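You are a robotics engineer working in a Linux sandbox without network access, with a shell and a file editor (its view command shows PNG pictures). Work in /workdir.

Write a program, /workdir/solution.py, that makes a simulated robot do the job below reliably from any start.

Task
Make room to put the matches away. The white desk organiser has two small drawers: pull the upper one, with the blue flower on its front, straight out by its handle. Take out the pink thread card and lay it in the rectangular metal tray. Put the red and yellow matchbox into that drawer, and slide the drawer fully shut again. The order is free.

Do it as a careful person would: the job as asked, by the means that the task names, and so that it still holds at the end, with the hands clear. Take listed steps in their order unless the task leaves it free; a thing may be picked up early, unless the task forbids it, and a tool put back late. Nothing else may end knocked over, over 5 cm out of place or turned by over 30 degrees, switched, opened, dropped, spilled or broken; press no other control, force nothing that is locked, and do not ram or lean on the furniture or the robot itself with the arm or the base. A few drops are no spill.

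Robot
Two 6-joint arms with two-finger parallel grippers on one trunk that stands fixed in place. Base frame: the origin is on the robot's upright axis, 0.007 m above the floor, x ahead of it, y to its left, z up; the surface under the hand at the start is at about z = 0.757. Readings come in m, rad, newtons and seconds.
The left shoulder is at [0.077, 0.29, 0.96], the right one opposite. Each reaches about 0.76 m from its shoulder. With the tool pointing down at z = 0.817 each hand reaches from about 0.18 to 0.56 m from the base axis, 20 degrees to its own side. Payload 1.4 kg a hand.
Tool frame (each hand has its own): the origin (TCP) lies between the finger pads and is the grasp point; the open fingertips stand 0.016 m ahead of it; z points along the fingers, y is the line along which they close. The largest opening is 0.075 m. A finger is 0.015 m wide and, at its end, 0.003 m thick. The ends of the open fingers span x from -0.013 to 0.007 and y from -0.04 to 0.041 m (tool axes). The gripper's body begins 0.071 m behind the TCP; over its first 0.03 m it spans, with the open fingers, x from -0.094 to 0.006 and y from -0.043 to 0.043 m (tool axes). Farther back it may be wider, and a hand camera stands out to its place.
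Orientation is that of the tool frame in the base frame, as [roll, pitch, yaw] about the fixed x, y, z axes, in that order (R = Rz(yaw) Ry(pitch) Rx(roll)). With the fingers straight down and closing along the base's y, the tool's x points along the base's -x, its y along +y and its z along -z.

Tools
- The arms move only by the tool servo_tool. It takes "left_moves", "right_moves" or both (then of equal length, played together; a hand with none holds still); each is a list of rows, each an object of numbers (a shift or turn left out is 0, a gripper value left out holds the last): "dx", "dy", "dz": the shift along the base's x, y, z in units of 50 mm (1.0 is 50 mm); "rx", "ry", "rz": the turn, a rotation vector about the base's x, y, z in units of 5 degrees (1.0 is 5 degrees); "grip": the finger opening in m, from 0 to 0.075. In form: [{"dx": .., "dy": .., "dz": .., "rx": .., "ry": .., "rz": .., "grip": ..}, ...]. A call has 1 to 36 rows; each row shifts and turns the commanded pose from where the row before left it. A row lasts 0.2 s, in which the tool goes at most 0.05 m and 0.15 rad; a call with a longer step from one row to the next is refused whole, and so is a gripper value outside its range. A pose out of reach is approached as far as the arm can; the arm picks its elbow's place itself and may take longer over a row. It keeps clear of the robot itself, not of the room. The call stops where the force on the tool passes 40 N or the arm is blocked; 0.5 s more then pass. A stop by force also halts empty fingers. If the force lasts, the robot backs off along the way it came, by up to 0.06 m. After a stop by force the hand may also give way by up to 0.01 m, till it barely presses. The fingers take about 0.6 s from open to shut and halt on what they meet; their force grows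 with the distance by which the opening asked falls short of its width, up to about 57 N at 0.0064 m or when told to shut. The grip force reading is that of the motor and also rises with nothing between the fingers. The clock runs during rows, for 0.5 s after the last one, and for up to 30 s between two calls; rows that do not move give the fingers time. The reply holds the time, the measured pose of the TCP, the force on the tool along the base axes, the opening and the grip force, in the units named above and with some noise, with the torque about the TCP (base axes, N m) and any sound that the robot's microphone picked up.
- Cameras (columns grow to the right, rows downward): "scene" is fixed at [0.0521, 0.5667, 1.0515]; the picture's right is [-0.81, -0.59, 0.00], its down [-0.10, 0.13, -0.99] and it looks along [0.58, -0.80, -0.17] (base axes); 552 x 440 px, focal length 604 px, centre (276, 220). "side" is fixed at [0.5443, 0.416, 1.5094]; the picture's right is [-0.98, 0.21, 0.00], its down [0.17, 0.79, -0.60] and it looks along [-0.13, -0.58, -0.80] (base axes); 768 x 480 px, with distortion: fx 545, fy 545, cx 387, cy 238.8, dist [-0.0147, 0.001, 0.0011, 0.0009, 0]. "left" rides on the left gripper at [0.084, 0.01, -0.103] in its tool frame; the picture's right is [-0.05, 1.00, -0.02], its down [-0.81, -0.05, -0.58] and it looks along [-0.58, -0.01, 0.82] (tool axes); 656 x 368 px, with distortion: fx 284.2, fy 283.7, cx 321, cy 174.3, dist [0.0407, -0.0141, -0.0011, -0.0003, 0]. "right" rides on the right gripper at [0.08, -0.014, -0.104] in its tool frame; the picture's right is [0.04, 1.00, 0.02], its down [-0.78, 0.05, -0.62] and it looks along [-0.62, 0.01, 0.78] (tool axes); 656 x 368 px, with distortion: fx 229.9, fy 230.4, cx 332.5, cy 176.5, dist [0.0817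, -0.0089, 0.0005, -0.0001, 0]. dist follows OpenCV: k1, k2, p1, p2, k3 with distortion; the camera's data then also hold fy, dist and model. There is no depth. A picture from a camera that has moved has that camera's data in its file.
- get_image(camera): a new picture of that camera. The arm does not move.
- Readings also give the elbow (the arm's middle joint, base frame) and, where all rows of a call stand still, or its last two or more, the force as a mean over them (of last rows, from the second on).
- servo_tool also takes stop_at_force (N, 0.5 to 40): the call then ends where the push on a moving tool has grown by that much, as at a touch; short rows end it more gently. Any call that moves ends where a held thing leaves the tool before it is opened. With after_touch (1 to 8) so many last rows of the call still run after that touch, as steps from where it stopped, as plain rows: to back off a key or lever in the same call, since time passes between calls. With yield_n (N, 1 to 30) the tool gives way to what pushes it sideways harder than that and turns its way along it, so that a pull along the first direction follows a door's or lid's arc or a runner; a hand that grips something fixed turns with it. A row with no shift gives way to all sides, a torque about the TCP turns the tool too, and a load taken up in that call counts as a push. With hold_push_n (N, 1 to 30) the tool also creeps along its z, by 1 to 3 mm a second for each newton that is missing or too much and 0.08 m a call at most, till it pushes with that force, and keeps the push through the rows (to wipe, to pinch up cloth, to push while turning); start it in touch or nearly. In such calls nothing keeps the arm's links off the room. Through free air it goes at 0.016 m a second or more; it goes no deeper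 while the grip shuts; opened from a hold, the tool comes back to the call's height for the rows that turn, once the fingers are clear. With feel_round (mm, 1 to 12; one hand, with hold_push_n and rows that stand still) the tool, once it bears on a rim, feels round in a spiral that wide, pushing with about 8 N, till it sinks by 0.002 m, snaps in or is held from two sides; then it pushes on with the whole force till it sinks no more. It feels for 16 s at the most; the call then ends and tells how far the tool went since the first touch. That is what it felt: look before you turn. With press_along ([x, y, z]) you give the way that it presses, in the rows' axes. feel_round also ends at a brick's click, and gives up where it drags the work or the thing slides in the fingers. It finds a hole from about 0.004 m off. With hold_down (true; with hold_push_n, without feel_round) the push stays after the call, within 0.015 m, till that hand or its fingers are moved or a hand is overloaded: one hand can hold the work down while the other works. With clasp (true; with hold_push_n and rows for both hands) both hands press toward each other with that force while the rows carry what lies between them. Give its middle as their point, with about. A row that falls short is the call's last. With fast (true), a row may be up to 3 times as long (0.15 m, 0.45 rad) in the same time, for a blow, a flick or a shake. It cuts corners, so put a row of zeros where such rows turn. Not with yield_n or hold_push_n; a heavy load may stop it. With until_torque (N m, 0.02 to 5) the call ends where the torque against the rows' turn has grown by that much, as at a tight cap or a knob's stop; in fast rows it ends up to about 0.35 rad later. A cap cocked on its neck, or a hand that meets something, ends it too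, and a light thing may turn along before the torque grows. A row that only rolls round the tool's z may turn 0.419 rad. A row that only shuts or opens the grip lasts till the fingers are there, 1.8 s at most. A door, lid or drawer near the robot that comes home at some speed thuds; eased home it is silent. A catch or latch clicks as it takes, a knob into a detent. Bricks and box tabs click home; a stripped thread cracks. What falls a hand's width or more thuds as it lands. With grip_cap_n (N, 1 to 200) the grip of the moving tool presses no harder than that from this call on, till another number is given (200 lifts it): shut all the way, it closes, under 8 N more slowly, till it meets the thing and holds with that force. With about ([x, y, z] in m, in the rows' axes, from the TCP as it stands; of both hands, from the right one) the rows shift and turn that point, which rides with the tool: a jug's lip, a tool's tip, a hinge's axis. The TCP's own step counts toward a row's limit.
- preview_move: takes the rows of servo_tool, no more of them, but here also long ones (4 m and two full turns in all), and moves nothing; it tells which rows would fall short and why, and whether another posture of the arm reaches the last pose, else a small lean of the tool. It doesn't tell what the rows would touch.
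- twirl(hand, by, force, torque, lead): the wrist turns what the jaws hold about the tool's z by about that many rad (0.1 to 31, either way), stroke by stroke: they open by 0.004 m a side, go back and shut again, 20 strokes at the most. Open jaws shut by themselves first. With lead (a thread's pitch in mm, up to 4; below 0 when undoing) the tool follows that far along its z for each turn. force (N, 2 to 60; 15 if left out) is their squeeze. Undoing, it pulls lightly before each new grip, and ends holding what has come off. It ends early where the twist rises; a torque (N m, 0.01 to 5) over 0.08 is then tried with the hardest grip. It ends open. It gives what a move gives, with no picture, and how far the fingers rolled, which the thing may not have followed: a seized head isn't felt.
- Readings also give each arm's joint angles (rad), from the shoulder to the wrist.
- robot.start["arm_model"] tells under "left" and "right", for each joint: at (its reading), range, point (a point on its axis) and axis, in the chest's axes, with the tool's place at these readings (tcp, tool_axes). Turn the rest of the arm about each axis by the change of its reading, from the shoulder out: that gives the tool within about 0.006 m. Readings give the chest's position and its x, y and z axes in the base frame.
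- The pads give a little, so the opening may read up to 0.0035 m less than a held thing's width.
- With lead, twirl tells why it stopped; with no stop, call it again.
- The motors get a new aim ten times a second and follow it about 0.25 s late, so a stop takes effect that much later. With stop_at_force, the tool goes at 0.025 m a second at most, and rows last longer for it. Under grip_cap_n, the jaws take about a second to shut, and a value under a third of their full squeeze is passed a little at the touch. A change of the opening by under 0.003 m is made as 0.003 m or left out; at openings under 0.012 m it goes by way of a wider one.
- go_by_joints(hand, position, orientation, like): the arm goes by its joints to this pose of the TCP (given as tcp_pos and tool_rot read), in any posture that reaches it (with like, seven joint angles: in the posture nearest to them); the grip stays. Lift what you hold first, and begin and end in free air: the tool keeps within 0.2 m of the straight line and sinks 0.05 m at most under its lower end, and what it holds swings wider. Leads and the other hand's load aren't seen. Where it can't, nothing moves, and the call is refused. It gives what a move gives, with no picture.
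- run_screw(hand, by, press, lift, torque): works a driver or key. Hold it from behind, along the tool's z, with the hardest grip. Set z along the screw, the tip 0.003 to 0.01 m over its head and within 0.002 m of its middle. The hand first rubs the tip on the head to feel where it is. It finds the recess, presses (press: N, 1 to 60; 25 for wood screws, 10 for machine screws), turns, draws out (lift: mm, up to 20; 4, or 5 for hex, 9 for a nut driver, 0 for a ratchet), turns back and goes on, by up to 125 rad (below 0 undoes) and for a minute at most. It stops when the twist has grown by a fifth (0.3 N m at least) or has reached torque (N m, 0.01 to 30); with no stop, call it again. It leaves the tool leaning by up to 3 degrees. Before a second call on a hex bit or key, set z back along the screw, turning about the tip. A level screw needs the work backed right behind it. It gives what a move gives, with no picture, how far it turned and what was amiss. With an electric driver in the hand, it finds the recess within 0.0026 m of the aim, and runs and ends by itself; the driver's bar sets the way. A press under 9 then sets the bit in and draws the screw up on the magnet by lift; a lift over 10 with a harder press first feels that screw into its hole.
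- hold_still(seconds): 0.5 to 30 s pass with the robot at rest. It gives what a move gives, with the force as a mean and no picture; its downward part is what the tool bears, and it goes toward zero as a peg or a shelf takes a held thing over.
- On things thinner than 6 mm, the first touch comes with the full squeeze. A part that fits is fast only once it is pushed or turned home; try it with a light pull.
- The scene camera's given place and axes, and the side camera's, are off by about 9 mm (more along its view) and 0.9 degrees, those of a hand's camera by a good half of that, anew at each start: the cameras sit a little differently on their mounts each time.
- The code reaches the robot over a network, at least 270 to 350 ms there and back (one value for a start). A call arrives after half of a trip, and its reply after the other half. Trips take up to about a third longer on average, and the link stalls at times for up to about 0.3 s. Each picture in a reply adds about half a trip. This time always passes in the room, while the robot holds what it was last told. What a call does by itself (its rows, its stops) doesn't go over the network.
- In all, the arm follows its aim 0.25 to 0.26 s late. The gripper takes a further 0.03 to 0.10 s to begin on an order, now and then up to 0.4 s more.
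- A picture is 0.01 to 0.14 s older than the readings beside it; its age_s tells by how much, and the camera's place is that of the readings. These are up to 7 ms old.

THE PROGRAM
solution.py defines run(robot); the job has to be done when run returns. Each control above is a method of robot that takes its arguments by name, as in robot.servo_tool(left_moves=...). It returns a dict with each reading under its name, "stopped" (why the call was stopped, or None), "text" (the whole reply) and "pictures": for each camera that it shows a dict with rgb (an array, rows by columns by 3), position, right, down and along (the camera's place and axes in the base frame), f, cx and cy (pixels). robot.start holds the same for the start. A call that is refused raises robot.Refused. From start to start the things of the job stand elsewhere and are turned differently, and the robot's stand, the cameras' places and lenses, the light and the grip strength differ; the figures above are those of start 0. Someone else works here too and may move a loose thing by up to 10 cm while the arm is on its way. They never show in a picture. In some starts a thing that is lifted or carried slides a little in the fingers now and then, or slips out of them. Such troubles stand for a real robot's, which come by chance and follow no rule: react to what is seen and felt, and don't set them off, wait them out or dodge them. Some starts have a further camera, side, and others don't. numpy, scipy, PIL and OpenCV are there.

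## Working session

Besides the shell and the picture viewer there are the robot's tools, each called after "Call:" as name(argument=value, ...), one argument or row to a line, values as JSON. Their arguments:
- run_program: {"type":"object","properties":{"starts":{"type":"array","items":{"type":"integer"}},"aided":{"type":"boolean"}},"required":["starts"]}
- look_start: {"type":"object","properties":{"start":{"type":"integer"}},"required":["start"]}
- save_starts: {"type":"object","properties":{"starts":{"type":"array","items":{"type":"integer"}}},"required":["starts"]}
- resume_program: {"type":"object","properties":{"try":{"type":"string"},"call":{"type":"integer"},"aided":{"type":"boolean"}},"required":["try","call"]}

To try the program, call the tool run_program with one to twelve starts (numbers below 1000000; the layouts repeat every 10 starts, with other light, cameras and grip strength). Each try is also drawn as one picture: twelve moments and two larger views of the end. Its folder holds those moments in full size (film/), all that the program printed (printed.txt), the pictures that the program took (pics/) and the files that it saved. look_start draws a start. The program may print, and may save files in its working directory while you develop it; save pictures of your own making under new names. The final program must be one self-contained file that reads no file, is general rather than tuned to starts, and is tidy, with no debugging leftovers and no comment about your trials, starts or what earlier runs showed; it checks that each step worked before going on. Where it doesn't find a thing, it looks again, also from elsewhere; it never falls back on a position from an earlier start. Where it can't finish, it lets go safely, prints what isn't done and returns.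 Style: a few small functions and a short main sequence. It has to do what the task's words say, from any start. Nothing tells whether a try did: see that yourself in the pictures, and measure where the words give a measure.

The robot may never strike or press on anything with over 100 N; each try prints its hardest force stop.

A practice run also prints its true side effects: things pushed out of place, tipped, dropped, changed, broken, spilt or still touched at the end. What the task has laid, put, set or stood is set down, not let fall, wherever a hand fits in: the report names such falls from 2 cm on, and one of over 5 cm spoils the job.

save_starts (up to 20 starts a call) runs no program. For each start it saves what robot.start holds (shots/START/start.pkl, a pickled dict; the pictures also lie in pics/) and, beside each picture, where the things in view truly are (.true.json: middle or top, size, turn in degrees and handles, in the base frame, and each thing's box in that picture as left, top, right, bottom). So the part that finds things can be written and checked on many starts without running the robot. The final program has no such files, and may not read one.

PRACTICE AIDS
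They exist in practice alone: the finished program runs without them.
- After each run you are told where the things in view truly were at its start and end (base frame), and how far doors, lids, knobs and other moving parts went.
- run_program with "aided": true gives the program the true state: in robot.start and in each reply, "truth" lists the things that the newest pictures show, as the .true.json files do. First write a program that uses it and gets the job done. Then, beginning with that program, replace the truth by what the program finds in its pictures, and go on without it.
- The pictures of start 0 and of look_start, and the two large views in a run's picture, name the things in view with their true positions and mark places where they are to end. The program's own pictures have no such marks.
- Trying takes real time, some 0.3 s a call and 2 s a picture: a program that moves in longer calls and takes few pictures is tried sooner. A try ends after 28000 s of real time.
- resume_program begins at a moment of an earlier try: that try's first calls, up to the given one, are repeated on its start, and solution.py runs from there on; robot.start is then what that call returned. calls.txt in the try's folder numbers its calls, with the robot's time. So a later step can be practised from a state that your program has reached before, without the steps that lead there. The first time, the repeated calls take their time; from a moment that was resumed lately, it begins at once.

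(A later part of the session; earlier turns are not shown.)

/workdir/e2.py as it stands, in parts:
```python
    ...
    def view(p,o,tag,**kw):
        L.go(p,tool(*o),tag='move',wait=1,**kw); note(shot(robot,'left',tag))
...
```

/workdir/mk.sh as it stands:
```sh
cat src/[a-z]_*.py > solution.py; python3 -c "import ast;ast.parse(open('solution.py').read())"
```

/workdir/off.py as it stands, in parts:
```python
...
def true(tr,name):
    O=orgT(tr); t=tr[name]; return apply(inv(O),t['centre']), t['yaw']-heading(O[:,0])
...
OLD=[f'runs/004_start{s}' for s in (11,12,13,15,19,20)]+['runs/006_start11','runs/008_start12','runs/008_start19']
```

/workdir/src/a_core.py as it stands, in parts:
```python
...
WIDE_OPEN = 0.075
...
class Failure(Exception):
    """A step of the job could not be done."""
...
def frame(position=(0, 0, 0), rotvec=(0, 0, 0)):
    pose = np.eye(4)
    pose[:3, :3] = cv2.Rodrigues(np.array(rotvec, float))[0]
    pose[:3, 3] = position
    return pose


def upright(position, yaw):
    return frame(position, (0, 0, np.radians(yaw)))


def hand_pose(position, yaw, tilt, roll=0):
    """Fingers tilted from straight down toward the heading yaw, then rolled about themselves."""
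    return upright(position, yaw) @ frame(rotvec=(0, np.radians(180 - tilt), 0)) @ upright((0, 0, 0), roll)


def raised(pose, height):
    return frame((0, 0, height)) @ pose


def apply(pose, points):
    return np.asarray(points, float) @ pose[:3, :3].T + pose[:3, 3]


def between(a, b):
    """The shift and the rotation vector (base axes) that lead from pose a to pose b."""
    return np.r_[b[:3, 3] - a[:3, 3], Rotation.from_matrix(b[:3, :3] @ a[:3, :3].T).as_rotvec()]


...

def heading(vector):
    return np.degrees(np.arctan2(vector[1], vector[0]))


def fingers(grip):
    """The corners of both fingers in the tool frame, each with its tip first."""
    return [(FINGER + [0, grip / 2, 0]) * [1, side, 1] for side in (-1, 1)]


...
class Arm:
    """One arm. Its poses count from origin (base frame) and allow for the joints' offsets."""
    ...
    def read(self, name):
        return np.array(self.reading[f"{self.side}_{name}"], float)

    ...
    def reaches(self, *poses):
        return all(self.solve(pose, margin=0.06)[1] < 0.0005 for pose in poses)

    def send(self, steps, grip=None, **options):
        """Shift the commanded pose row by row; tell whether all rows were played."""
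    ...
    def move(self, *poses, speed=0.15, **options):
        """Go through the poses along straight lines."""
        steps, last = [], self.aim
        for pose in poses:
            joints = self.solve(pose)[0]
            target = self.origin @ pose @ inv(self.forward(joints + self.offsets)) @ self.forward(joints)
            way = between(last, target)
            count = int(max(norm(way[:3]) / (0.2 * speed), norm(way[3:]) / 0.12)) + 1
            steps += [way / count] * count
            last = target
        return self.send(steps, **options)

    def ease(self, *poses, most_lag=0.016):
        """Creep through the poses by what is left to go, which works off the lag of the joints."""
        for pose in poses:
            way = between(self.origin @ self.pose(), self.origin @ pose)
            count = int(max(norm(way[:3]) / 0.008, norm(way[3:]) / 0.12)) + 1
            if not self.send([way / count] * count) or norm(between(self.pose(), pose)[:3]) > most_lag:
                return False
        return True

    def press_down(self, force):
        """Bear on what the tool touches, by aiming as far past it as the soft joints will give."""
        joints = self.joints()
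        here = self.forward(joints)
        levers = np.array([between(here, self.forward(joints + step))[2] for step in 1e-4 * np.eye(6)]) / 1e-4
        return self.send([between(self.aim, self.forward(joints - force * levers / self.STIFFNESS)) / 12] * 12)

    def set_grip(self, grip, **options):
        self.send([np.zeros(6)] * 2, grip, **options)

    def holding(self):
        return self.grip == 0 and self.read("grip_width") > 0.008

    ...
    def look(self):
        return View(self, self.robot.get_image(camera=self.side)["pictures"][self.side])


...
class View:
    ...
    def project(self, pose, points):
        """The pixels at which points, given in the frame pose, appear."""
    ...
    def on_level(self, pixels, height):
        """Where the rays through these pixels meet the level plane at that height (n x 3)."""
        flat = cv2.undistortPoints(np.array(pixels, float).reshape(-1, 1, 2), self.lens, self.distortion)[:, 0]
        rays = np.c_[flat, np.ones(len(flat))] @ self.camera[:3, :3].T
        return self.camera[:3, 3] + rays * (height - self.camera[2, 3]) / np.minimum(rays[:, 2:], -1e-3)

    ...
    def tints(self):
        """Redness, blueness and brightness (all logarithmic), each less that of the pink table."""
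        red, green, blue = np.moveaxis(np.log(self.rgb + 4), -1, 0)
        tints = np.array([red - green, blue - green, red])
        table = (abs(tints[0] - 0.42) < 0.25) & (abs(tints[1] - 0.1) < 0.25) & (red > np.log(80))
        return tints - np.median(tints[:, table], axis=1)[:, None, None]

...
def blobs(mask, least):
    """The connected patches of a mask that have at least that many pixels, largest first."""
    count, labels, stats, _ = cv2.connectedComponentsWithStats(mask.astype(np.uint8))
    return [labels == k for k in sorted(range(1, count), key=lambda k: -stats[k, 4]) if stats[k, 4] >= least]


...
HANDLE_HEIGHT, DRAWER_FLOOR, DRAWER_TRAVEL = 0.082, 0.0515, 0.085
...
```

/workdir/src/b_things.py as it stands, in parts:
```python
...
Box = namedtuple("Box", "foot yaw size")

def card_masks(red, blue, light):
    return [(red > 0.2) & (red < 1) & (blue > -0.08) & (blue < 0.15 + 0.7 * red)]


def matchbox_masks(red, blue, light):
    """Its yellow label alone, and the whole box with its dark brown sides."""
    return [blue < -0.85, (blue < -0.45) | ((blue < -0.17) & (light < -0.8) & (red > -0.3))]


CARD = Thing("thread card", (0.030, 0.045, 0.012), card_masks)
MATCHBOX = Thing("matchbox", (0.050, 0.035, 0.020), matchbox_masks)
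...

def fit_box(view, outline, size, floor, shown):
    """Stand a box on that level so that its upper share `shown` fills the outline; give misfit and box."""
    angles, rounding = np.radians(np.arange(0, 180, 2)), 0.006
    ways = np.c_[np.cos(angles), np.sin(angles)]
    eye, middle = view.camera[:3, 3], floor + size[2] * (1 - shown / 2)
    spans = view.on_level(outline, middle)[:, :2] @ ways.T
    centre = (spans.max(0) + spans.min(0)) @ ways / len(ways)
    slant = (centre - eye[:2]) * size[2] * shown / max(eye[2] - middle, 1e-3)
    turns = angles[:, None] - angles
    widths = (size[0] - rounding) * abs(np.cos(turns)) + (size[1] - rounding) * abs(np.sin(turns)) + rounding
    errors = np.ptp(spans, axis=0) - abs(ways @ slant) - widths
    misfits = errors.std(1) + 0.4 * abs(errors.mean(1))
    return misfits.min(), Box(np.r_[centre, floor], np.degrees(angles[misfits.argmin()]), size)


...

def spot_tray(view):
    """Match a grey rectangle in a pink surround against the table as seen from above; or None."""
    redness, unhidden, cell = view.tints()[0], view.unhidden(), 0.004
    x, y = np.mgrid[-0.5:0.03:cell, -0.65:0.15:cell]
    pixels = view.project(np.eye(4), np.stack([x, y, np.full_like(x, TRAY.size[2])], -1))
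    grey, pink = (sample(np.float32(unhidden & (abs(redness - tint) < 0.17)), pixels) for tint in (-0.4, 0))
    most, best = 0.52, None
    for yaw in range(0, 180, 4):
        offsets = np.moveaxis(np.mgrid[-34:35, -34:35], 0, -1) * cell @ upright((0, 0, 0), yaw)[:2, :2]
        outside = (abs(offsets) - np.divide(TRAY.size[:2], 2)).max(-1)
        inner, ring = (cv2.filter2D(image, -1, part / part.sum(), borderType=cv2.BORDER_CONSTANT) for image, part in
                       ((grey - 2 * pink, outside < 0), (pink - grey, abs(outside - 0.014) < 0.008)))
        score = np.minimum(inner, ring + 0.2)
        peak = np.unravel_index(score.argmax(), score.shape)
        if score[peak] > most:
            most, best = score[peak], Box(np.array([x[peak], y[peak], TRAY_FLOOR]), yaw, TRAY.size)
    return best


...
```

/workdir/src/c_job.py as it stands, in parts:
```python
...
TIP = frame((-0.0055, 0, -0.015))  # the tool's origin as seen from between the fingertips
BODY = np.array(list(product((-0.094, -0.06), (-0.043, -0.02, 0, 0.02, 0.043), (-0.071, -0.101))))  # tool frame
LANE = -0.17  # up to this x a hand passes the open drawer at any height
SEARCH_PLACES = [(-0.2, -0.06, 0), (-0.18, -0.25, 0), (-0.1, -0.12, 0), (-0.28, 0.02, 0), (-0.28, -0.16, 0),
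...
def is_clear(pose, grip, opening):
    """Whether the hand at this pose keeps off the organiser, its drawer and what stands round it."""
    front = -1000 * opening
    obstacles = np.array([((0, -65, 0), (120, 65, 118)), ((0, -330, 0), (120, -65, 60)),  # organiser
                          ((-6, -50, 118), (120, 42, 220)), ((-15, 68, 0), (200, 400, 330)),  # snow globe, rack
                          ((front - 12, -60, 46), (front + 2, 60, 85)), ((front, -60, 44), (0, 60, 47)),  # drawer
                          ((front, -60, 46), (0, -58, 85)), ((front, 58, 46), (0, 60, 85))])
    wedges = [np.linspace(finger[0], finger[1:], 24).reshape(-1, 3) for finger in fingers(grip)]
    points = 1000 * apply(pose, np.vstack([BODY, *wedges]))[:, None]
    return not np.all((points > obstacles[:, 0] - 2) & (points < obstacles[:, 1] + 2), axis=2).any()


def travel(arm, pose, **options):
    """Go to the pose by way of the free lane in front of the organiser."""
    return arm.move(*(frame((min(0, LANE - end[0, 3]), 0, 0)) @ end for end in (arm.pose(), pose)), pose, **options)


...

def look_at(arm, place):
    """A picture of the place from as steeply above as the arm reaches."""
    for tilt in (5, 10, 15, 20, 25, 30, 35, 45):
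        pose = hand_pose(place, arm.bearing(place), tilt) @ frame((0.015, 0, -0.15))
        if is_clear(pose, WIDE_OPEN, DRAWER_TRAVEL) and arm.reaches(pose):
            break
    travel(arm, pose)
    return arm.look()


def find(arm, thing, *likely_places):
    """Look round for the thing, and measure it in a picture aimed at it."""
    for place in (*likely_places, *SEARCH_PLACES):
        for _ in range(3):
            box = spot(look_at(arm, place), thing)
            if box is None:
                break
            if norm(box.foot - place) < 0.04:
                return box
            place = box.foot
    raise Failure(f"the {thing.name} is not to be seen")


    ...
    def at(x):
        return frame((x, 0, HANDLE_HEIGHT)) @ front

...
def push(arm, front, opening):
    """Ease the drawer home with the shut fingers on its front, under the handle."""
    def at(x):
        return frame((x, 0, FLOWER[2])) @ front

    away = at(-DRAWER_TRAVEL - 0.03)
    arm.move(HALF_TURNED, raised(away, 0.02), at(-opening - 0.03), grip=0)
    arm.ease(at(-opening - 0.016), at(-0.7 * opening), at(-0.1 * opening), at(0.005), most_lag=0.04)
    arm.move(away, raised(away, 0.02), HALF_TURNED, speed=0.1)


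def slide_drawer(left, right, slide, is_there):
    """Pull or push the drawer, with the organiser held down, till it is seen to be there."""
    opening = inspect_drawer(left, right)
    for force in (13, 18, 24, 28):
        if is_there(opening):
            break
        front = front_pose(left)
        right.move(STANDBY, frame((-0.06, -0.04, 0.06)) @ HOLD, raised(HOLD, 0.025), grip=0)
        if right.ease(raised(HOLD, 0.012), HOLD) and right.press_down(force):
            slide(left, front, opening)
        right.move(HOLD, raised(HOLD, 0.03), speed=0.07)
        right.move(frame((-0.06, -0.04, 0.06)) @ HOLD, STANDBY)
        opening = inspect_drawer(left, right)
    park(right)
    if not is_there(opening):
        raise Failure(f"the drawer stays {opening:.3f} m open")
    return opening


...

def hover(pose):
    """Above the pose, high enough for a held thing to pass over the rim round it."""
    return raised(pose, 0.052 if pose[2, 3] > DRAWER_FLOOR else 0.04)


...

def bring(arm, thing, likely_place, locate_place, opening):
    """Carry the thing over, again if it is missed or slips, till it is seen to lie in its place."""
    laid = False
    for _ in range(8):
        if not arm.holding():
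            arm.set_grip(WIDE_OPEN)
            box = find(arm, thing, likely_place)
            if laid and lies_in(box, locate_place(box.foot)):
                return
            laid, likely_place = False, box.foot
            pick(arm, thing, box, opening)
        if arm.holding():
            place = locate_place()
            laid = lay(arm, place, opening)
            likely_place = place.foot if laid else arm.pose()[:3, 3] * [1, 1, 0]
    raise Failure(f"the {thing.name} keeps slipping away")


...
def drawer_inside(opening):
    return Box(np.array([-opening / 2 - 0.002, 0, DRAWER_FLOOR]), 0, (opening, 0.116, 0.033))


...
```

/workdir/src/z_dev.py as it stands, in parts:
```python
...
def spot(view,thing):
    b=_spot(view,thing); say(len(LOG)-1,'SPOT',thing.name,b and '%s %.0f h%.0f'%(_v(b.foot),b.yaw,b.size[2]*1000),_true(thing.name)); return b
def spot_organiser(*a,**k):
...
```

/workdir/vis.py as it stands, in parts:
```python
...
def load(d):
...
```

View /workdir/v/a.png

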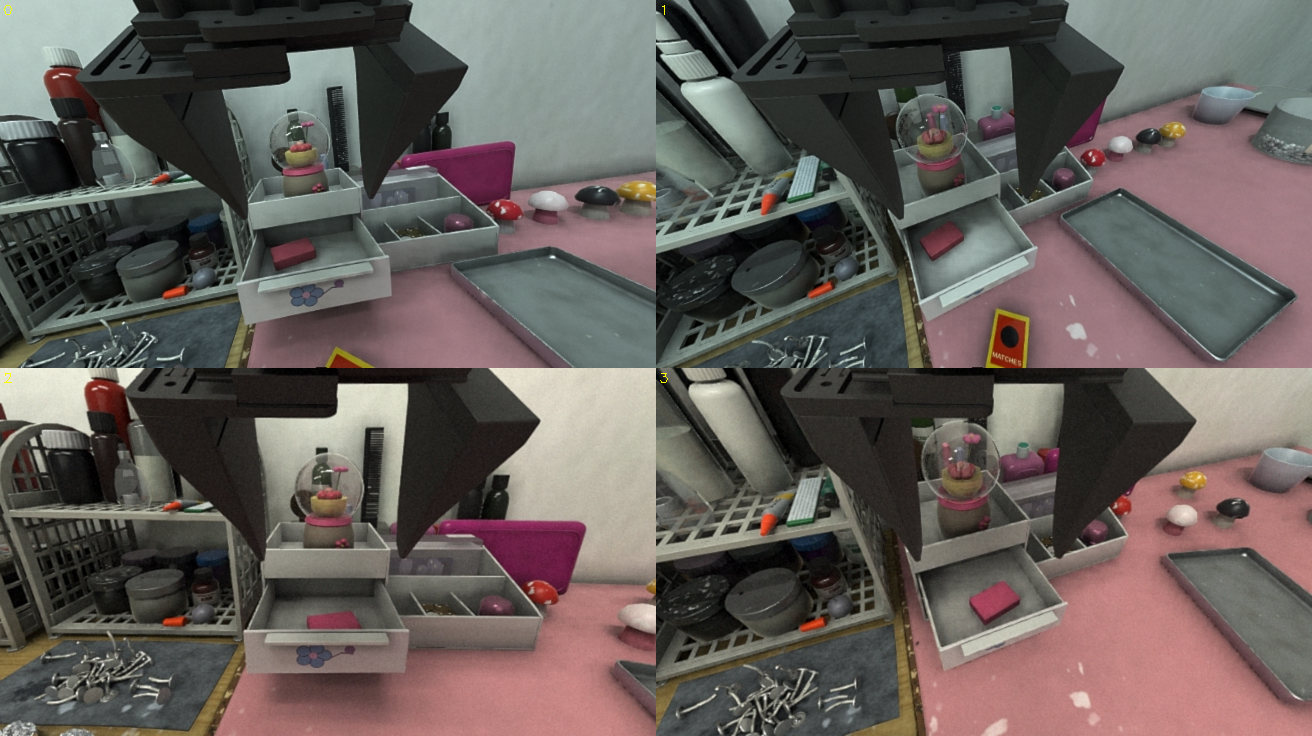

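```bash
cd /workdir && python3 - <<'E'
def rep(a,b):
    global s
    assert s.count(a)==1,(a,s.count(a)); s=s.replace(a,b)
def sub(a,b,new):
    global s
    i=s.index(a); j=s.index(b,i); s=s[:i]+new+s[j:]
s=open('src/a_core.py').read()
rep("def ease(self, *poses, most_lag=0.016):","def ease(self, *poses, speed=0.04, most_lag=0.016):")
rep('''            count = int(max(norm(way[:3]) / 0.008, norm(way[3:]) / 0.12)) + 1
            if not self.send([way / count] * count) or''','''            if not self.send(in_rows(way, speed)) or''')
rep('''            way = between(last, target)
            count = int(max(norm(way[:3]) / (0.2 * speed), norm(way[3:]) / 0.12)) + 1
            steps += [way / count] * count
''','''            steps += in_rows(between(last, target), speed)
''')
rep('''def heading(vector):''','''def in_rows(way, speed):
    """A shift and turn, cut into the equal steps that rows of 0.2 s make at that speed."""
    count = int(max(norm(way[:3]) / (0.2 * speed), norm(way[3:]) / 0.12)) + 1
    return [way / count] * count


def heading(vector):''')
open('src/a_core.py','w').write(s)

s=open('src/b_things.py').read()
sub("def card_masks(","CARD = ",'''def card_masks(red, blue, light):
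    return {"whole": (red > 0.2) & (red < 1) & (blue > -0.08) & (blue < 0.15 + 0.7 * red)}


def matchbox_masks(red, blue, light):
    """Its yellow top alone, and the whole box with its dark brown sides."""
    return {"top": blue < -0.85, "whole": (blue < -0.45) | ((blue < -0.17) & (light < -0.8) & (red > -0.3))}


''')
sub("def fit_box(","def spot_tray(",'''def in_drawer(point):
    return point[2] >= DRAWER_FLOOR


def drawer_mouth(view):
    """The pixels that look into the open drawer."""
    corners = view.project(np.eye(4), list(product((-0.077, 0), (-0.057, 0.057), (0.086,))))
    return cv2.fillConvexPoly(np.zeros(view.rgb.shape[:2], np.uint8), cv2.convexHull(np.int32(corners)), 1) > 0


def outlines(mask, visible):
    """The hull of each solid patch, and which of its corners are its own and not where it is cut off."""
    mask = cv2.morphologyEx(cv2.medianBlur(np.uint8(mask & visible), 3), cv2.MORPH_CLOSE, np.ones((5, 5)))
    inner = ndimage.binary_erosion(visible, iterations=3)
    for blob in blobs(mask, 80)[:15]:
        hull = cv2.convexHull(cv2.findNonZero(np.uint8(blob)))[:, 0]
        yield hull, inner[hull[:, 1], hull[:, 0]]


def fit_box(view, hull, own, size, floor, part):
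    """Stand a box on that floor so that it (or just its top) fills the hull; give misfit and box."""
    yaws, angles, rounding = np.arange(0, 180, 2), np.radians(np.arange(0, 360, 4)), 0.006
    depth = size[2] if part == "whole" else 0
    points = view.on_level(hull, floor + size[2] - depth / 2)
    sight = points.mean(0) - view.camera[:3, 3]
    ways = np.c_[np.cos(angles), np.sin(angles)]
    shown = own[(points[:, :2] @ ways.T).argmax(0)]
    if shown.mean() < (0.4 if floor else 0.7):
        return np.inf, None
    ways, turns = ways[shown], angles[shown] - np.radians(yaws)[:, None]
    widths = ((size[0] - rounding) * abs(np.cos(turns)) + (size[1] - rounding) * abs(np.sin(turns)) + rounding
              + abs(ways @ sight[:2] * depth / min(sight[2], -1e-3)))
    middles = (points[:, :2] @ ways.T).max(0) - widths / 2
    centres = middles @ np.linalg.pinv(ways).T
    errors = middles - centres @ ways.T
    misfits = (errors.std(1) + 0.4 * abs(errors.mean(1))) / shown.mean() ** 2
    best = misfits.argmin()
    return misfits[best], Box(np.r_[centres[best], floor], yaws[best], size)


def spot_small_thing(view, thing):
    """The patch that best has the thing's colours and shape, on the table or in the drawer; or None."""
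    unhidden, mouth = view.unhidden(), drawer_mouth(view)
    least, best = 0.0025, None
    for part, mask in thing.masks(*view.tints()).items():
        for floor, visible in ((0, unhidden & ~mouth), (DRAWER_FLOOR, unhidden & mouth)):
            for (hull, own), side in product(outlines(mask, visible), range(3 if part == "whole" else 1)):
                misfit, box = fit_box(view, hull, own, np.roll(thing.size, side), floor, part)
                misfit = misfit * (0.4 if floor else 1) + 0.0007 * bool(side)
                if misfit < least and -0.45 < box.foot[0] < (0.02 if floor else 0):
                    least, best = misfit, box
    view.least = least
    return best


''')
open('src/b_things.py','w').write(s)

s=open('src/c_job.py').read()
rep('''LANE = -0.17''','''LOAD = np.array([(-0.024, y, 0.021) for y in (-0.02, 0, 0.02)])  # the far edge of a held thing
DRAWER_VIEW = hand_pose((-0.085, 0, 0.195), 0, 29)
LANE = -0.17''')
sub("    obstacles = np.array(","    return not np.all(",'''    obstacles = np.array([((0, -65, 86), (120, 65, 118)), ((0, -330, 0), (120, 65, 46)),  # organiser
                          ((-6, -50, 118), (120, 42, 220)), ((-15, 68, 0), (200, 400, 330)),  # snow globe, rack
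                          ((front - 12, -60, 46), (front + 2, 60, 85)), ((front, -60, 44), (0, 60, 47)),  # drawer
                          ((front, -60, 46), (120, -58, 85)), ((front, 58, 46), (120, 60, 85))])
    wedges = [np.linspace(finger[0], finger[1:], 24).reshape(-1, 3) for finger in fingers(grip)]
    points = 1000 * apply(pose, np.vstack([BODY, *wedges] + [LOAD] * (grip > 0)))[:, None]
''')
rep("[LOAD] * (grip > 0)","[LOAD] * bool(grip)")
sub("def look_at(","def find(",'''def look_at(arm, place):
    """A picture of the place from as steeply above as the arm reaches."""
    for tilt in (15, 20, 25, 30, 35, 45):
        pose = hand_pose(place, arm.bearing(place), tilt) @ frame((0.015, 0, -0.15))
        if is_clear(pose, WIDE_OPEN, DRAWER_TRAVEL) and arm.reaches(pose):
            break
    travel(arm, DRAWER_VIEW if in_drawer(place) else pose)
    return arm.look()


''')
rep("            if norm(box.foot - place) < 0.04:","            if norm(box.foot - place) < 0.04 or (in_drawer(place) and in_drawer(box.foot)):")
rep('''    arm.ease(at(-opening - 0.016), at(-0.7 * opening), at(-0.1 * opening), at(0.005), most_lag=0.04)
''','''    if arm.ease(at(-opening - 0.016), at(-0.6 * opening - 0.01), at(-0.01), most_lag=0.04):
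        arm.ease(at(0.0015), speed=0.008)
''')
sub("def hover(","def bring(",'''def approaches(arm, foot, yaw, grip, opening):
    """Clear ways within reach, each a list of poses, that bring the fingertips down to the foot point."""
    heights = (0.052 if in_drawer(foot) else 0.04, 0.028, 0.012)
    for tilt, back in product((36, 40, 44, 49, 55, 30) if in_drawer(foot) else (36, 40, 44, 30, 22), (0, 0.02, 0.04)):
        way = [upright(foot, yaw) @ hand_pose((0.002 - back * bool(height), 0, 0.002 + height), 0, tilt) @ TIP
               for height in (*heights, 0)]
        if all(is_clear(pose, grip, opening) for pose in way) and arm.reaches(way[0], way[-1]):
            yield way


def grasps(arm, box, opening):
    """Ways to take the box, each with its finger opening; the squarest and roomiest first."""
    bearing = 0 if in_drawer(box.foot) else arm.bearing(box.foot)
    sides = sorted((((box.yaw + 90 * k - bearing + 90) % 180 - 90, box.size[1 - k]) for k in (0, 1)),
                   key=lambda side: abs(side[0]) + 1000 * side[1])
    for skew, (turn, width), spare in product((0, -8, 8, -16, 16), sides, (0.04, 0.02, 0.014)):
        grip = min(width + spare, WIDE_OPEN)
        if abs(turn + skew) < 65:
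            for way in approaches(arm, box.foot, bearing + turn + skew, grip, opening):
                yield way, grip


def drag(arm, box, opening):
    """Draw a thing that the fingers can't get round into the open, with their tips on its top."""
    goal = drawer_inside(opening).foot if in_drawer(box.foot) else (LANE, box.foot[1], 0)
    shift = frame(goal - box.foot)
    for nearer, yaw in product((0.002, 0.009), (0, 15, -15)):
        for way in approaches(arm, box.foot + (-nearer, 0, box.size[2]), yaw, 0, opening):
            if is_clear(shift @ way[-1], 0, opening):
                if travel(arm, way[0], grip=0) and arm.ease(*way[1:]) and arm.press_down(3):
                    arm.send(in_rows(between(arm.origin, arm.origin @ shift), 0.025))
                    way = [shift @ raised(way[-1], height) for height in (0.04, 0)]
                arm.move(*way[::-1], speed=0.06)
                return
    raise Failure("there is no room for the fingers")


def pick(arm, thing, box, opening, wary):
    """Take the thing, aiming by a last look from close by. If wary, only if that look shows it."""
    way, grip = next(grasps(arm, box, opening), (None, None))
    if way is None:
        return drag(arm, box, opening)
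    travel(arm, way[0], grip=grip)
    seen = spot(arm.look(), thing)
    if seen and norm(seen.foot - box.foot) < 0.014:
        way = [frame(seen.foot - box.foot) @ pose for pose in way]
    elif wary:
        return
    if arm.ease(*way[1:]):
        arm.set_grip(0, grip_cap_n=10)
    arm.move(*way[-2::-1], speed=0.06)


def lay(arm, place, opening):
    """Set the held thing down as near the middle of the place as the arm reaches; tell if it was."""
    grip = arm.read("grip_width") + 0.014
    room = np.maximum(np.divide(place.size[:2], 2) - 0.042, 0)
    offsets = sorted(product(np.linspace(-room[0], room[0], 7), np.linspace(-room[1], room[1], 3), (0,)), key=norm)
    way = next((way for foot in apply(upright(place.foot, place.yaw), offsets) for way in
                approaches(arm, foot, 0 if in_drawer(foot) else arm.bearing(foot), grip, opening)), None)
    if way is None:
        raise Failure("its place is out of reach")
    if not (arm.holding() and travel(arm, way[0])):
        return False
    down = arm.ease(*way[1:]) and arm.holding()
    if down:
        arm.set_grip(grip)
    arm.move(*way[-2::-1], speed=0.06)
    return down


''')
rep('''            laid, likely_place = False, box.foot
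            pick(arm, thing, box, opening)
''','''            pick(arm, thing, box, opening, wary=norm(box.foot - likely_place) > 0.004)
            laid, likely_place = False, box.foot
''')
rep("for force in (13, 18, 24, 28):","for force in (17, 22, 26, 28):")
open('src/c_job.py','w').write(s)
s=open('src/z_dev.py').read()
rep("b.size[2]*1000),_true","b.size[2]*1000),'q%.2f'%(1000*getattr(view,'least',0)),_true")
open('src/z_dev.py','w').write(s)
E
sh mk.sh
cat > t11.py <<'E'
from off import *
for d in OLD+sorted(glob.glob('runs/009*')):
    arm,V=(oldviews if d in OLD else views)(d); o=d
    for i,v in enumerate(V):
        if d not in OLD and i<7: continue
        for name,th in (('matchbox',MATCHBOX),('pink thread card',CARD)):
            b=spot(v,th)
            if b:
                p,y=true(v.tr,name) if name in v.tr else (np.zeros(3),0); e=(b.foot-p)[:2]*1000
                o+=f' | {i}{name[0]} q{v.least*1000:.1f} h{b.size[2]*1000:.0f} {e[0]:.0f},{e[1]:.0f},{(b.yaw-y)%180-90:.0f}'
    print(o)
lay_=pickle.load(open('lay.pkl','rb'))
O,tr=lay_[0]; rb=types.SimpleNamespace(start=pickle.load(open(f'shots/0/start.pkl','rb'))); L=Arm(rb,'left'); L.origin=O
tl=lambda p: round(np.degrees(np.arccos(-p[2,2])))
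for x in range(6,-66,-10):
    o=f'{x:4d} '
    for y in range(33,-34,-11):
        b=Box(np.array([x/1000,y/1000,DRAWER_FLOOR]),12,CARD.size); t=time.time()
        w,g=next(grasps(L,b,.084),(None,None))
        if w: o+=f'  t{tl(w[0])} y{heading(w[0][:,2]):3.0f} g{g*1000:.0f}'
        else:
            sh=frame(drawer_inside(.084).foot-b.foot)
            w=next((w for n,yaw in product((.002,.009),(0,15,-15)) for w in approaches(L,b.foot+(-n,0,.012),yaw,0,.084) if is_clear(sh@w[-1],0,.084)),None)
            o+=f'  drag t{tl(w[0])} {heading(w[0][:,2]):3.0f}' if w else '  NONE        '
    print(o)
E
time python3 t11.py
```

```text
runs/004_start11 | 0m q2.5 h20 -1,-6,-3 | 1m q0.5 h20 -4,-6,-1 | 2m q1.1 h20 1,-2,-1 | 3m q0.9 h20 -4,0,1 | 4m q0.5 h20 -4,-0,1 | 6m q1.0 h20 -3,4,-1 | 7m q0.8 h20 -5,-6,1 | 10m q0.7 h20 -4,1,1 | 11m q0.4 h20 -2,4,1 | 12m q0.5 h20 -4,-1,1 | 13m q0.7 h20 0,-4,1 | 14m q1.6 h20 4,-3,-1
runs/004_start12 | 1m q0.5 h20 -4,-2,1 | 2m q0.7 h20 -5,-1,3 | 3m q0.4 h20 -3,0,1 | 4m q0.7 h20 -3,-2,3 | 6m q0.6 h20 -3,3,1 | 9m q0.6 h20 -3,1,1 | 13m q0.5 h20 -3,-2,1 | 14m q2.1 h20 5,-6,1 | 15m q0.4 h20 -3,-1,1
runs/004_start13 | 0m q0.5 h20 -6,0,1 | 1m q0.7 h20 -4,0,1 | 2m q0.7 h20 -3,1,1 | 13m q0.6 h20 -2,-5,1 | 14m q2.2 h20 0,-7,3
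runs/004_start15 | 0m q0.9 h20 -6,-4,1 | 13m q0.5 h20 -5,-6,1 | 14m q2.2 h20 1,-6,1
runs/004_start19 | 0m q0.7 h20 -6,-3,1 | 13m q0.6 h20 -5,-4,-1 | 14m q1.8 h20 1,-3,-1
runs/004_start20 | 0m q1.6 h20 -16,9,2 | 1m q1.7 h20 3,-3,-0 | 3m q0.4 h20 -5,3,2 | 4m q0.3 h20 -3,-2,-0 | 6m q0.8 h20 -4,4,2 | 8m q0.5 h20 -2,0,2 | 9m q0.4 h20 -2,1,-0 | 13m q0.4 h20 7,0,2 | 14m q1.7 h20 5,-8,2
runs/006_start11 | 2m q1.3 h20 -5,-2,1 | 5m q0.7 h20 -3,0,1 | 6m q0.4 h20 -3,1,1 | 15m q0.3 h20 -0,1,0 | 16m q0.2 h20 -2,-0,1 | 17m q0.2 h20 -2,-0,1 | 18m q0.4 h20 -2,-0,1 | 19m q0.4 h20 -1,4,0 | 20m q0.5 h20 -1,2,0 | 21m q0.4 h20 -1,2,0 | 21p q1.4 h12 5,0,-6 | 22p q1.7 h12 7,-1,-8
runs/008_start12 | 2m q0.6 h20 -4,-3,1 | 5m q0.7 h20 -2,2,1 | 12m q0.5 h20 0,6,-0 | 13p q1.4 h12 -0,2,-2 | 14p q1.3 h12 1,2,-0 | 15p q0.7 h12 0,-0,-2 | 16m q0.3 h20 -1,1,-0 | 16p q1.3 h12 -1,-2,-2 | 17m q1.0 h20 -1,3,-0
runs/008_start19 | 0m q0.7 h20 -5,-3,-1 | 1m q0.7 h20 -5,-2,-1 | 13p q2.0 h12 9,1,-8 | 14p q1.0 h12 8,2,-4 | 16p q0.8 h12 0,-2,-2 | 17m q0.7 h20 4,10,-1
runs/009_start11 | 8p q1.5 h12 -1,2,-2 | 9p q0.8 h12 1,-0,0
runs/009_start12 | 8p q0.7 h12 -5,-1,-0 | 9p q0.5 h12 7,2,-0 | 12p q0.8 h12 0,-9,-0 | 13p q0.9 h12 1,-8,-0 | 14m q0.6 h20 -3,-2,1 | 14p q1.1 h12 -2,-14,-0 | 15m q0.4 h20 -3,-2,1 | 15p q1.0 h12 -4,-13,-0 | 16m q0.2 h20 5,2,-0 | 17m q1.5 h20 2,1,-0
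runs/009_start13 | 8p q1.0 h12 -6,0,0 | 9p q0.5 h12 8,-10,-2
   6   NONE          NONE          NONE          NONE          NONE          NONE          NONE        
  -4   drag t55   0  drag t55   0  drag t55   0  t55 y  4 g59  drag t55   0  drag t55   0  t55 y  4 g75
 -14   drag t55   0  drag t49   0  drag t49   0  t55 y  4 g59  drag t49   0  drag t49   0  t49 y  4 g75
 -24   t49 y  4 g75  drag t44   0  t49 y 12 g65  t49 y 12 g59  drag t44   0  drag t44   0  t49 y 12 g75
 -34   t44 y  4 g75  drag t40   0  t40 y  4 g59  t40 y  4 g65  t40 y -4 g59  drag t40   0  t40 y  4 g75
 -44   t40 y  4 g75  drag t36   0  t40 y 12 g59  t40 y 12 g59  t36 y -4 g59  drag t36   0  t36 y 12 g75
 -54   t36 y  4 g75  drag t36   0  t36 y  4 g59  t36 y  4 g75  t36 y -4 g59  drag t36   0  t36 y  4 g75
 -64   t30 y  4 g75  NONE          NONE          NONE          NONE          NONE          t30 y -4 g75
real	0m27.602s
user	0m29.232s
sys	0m0.555s
```

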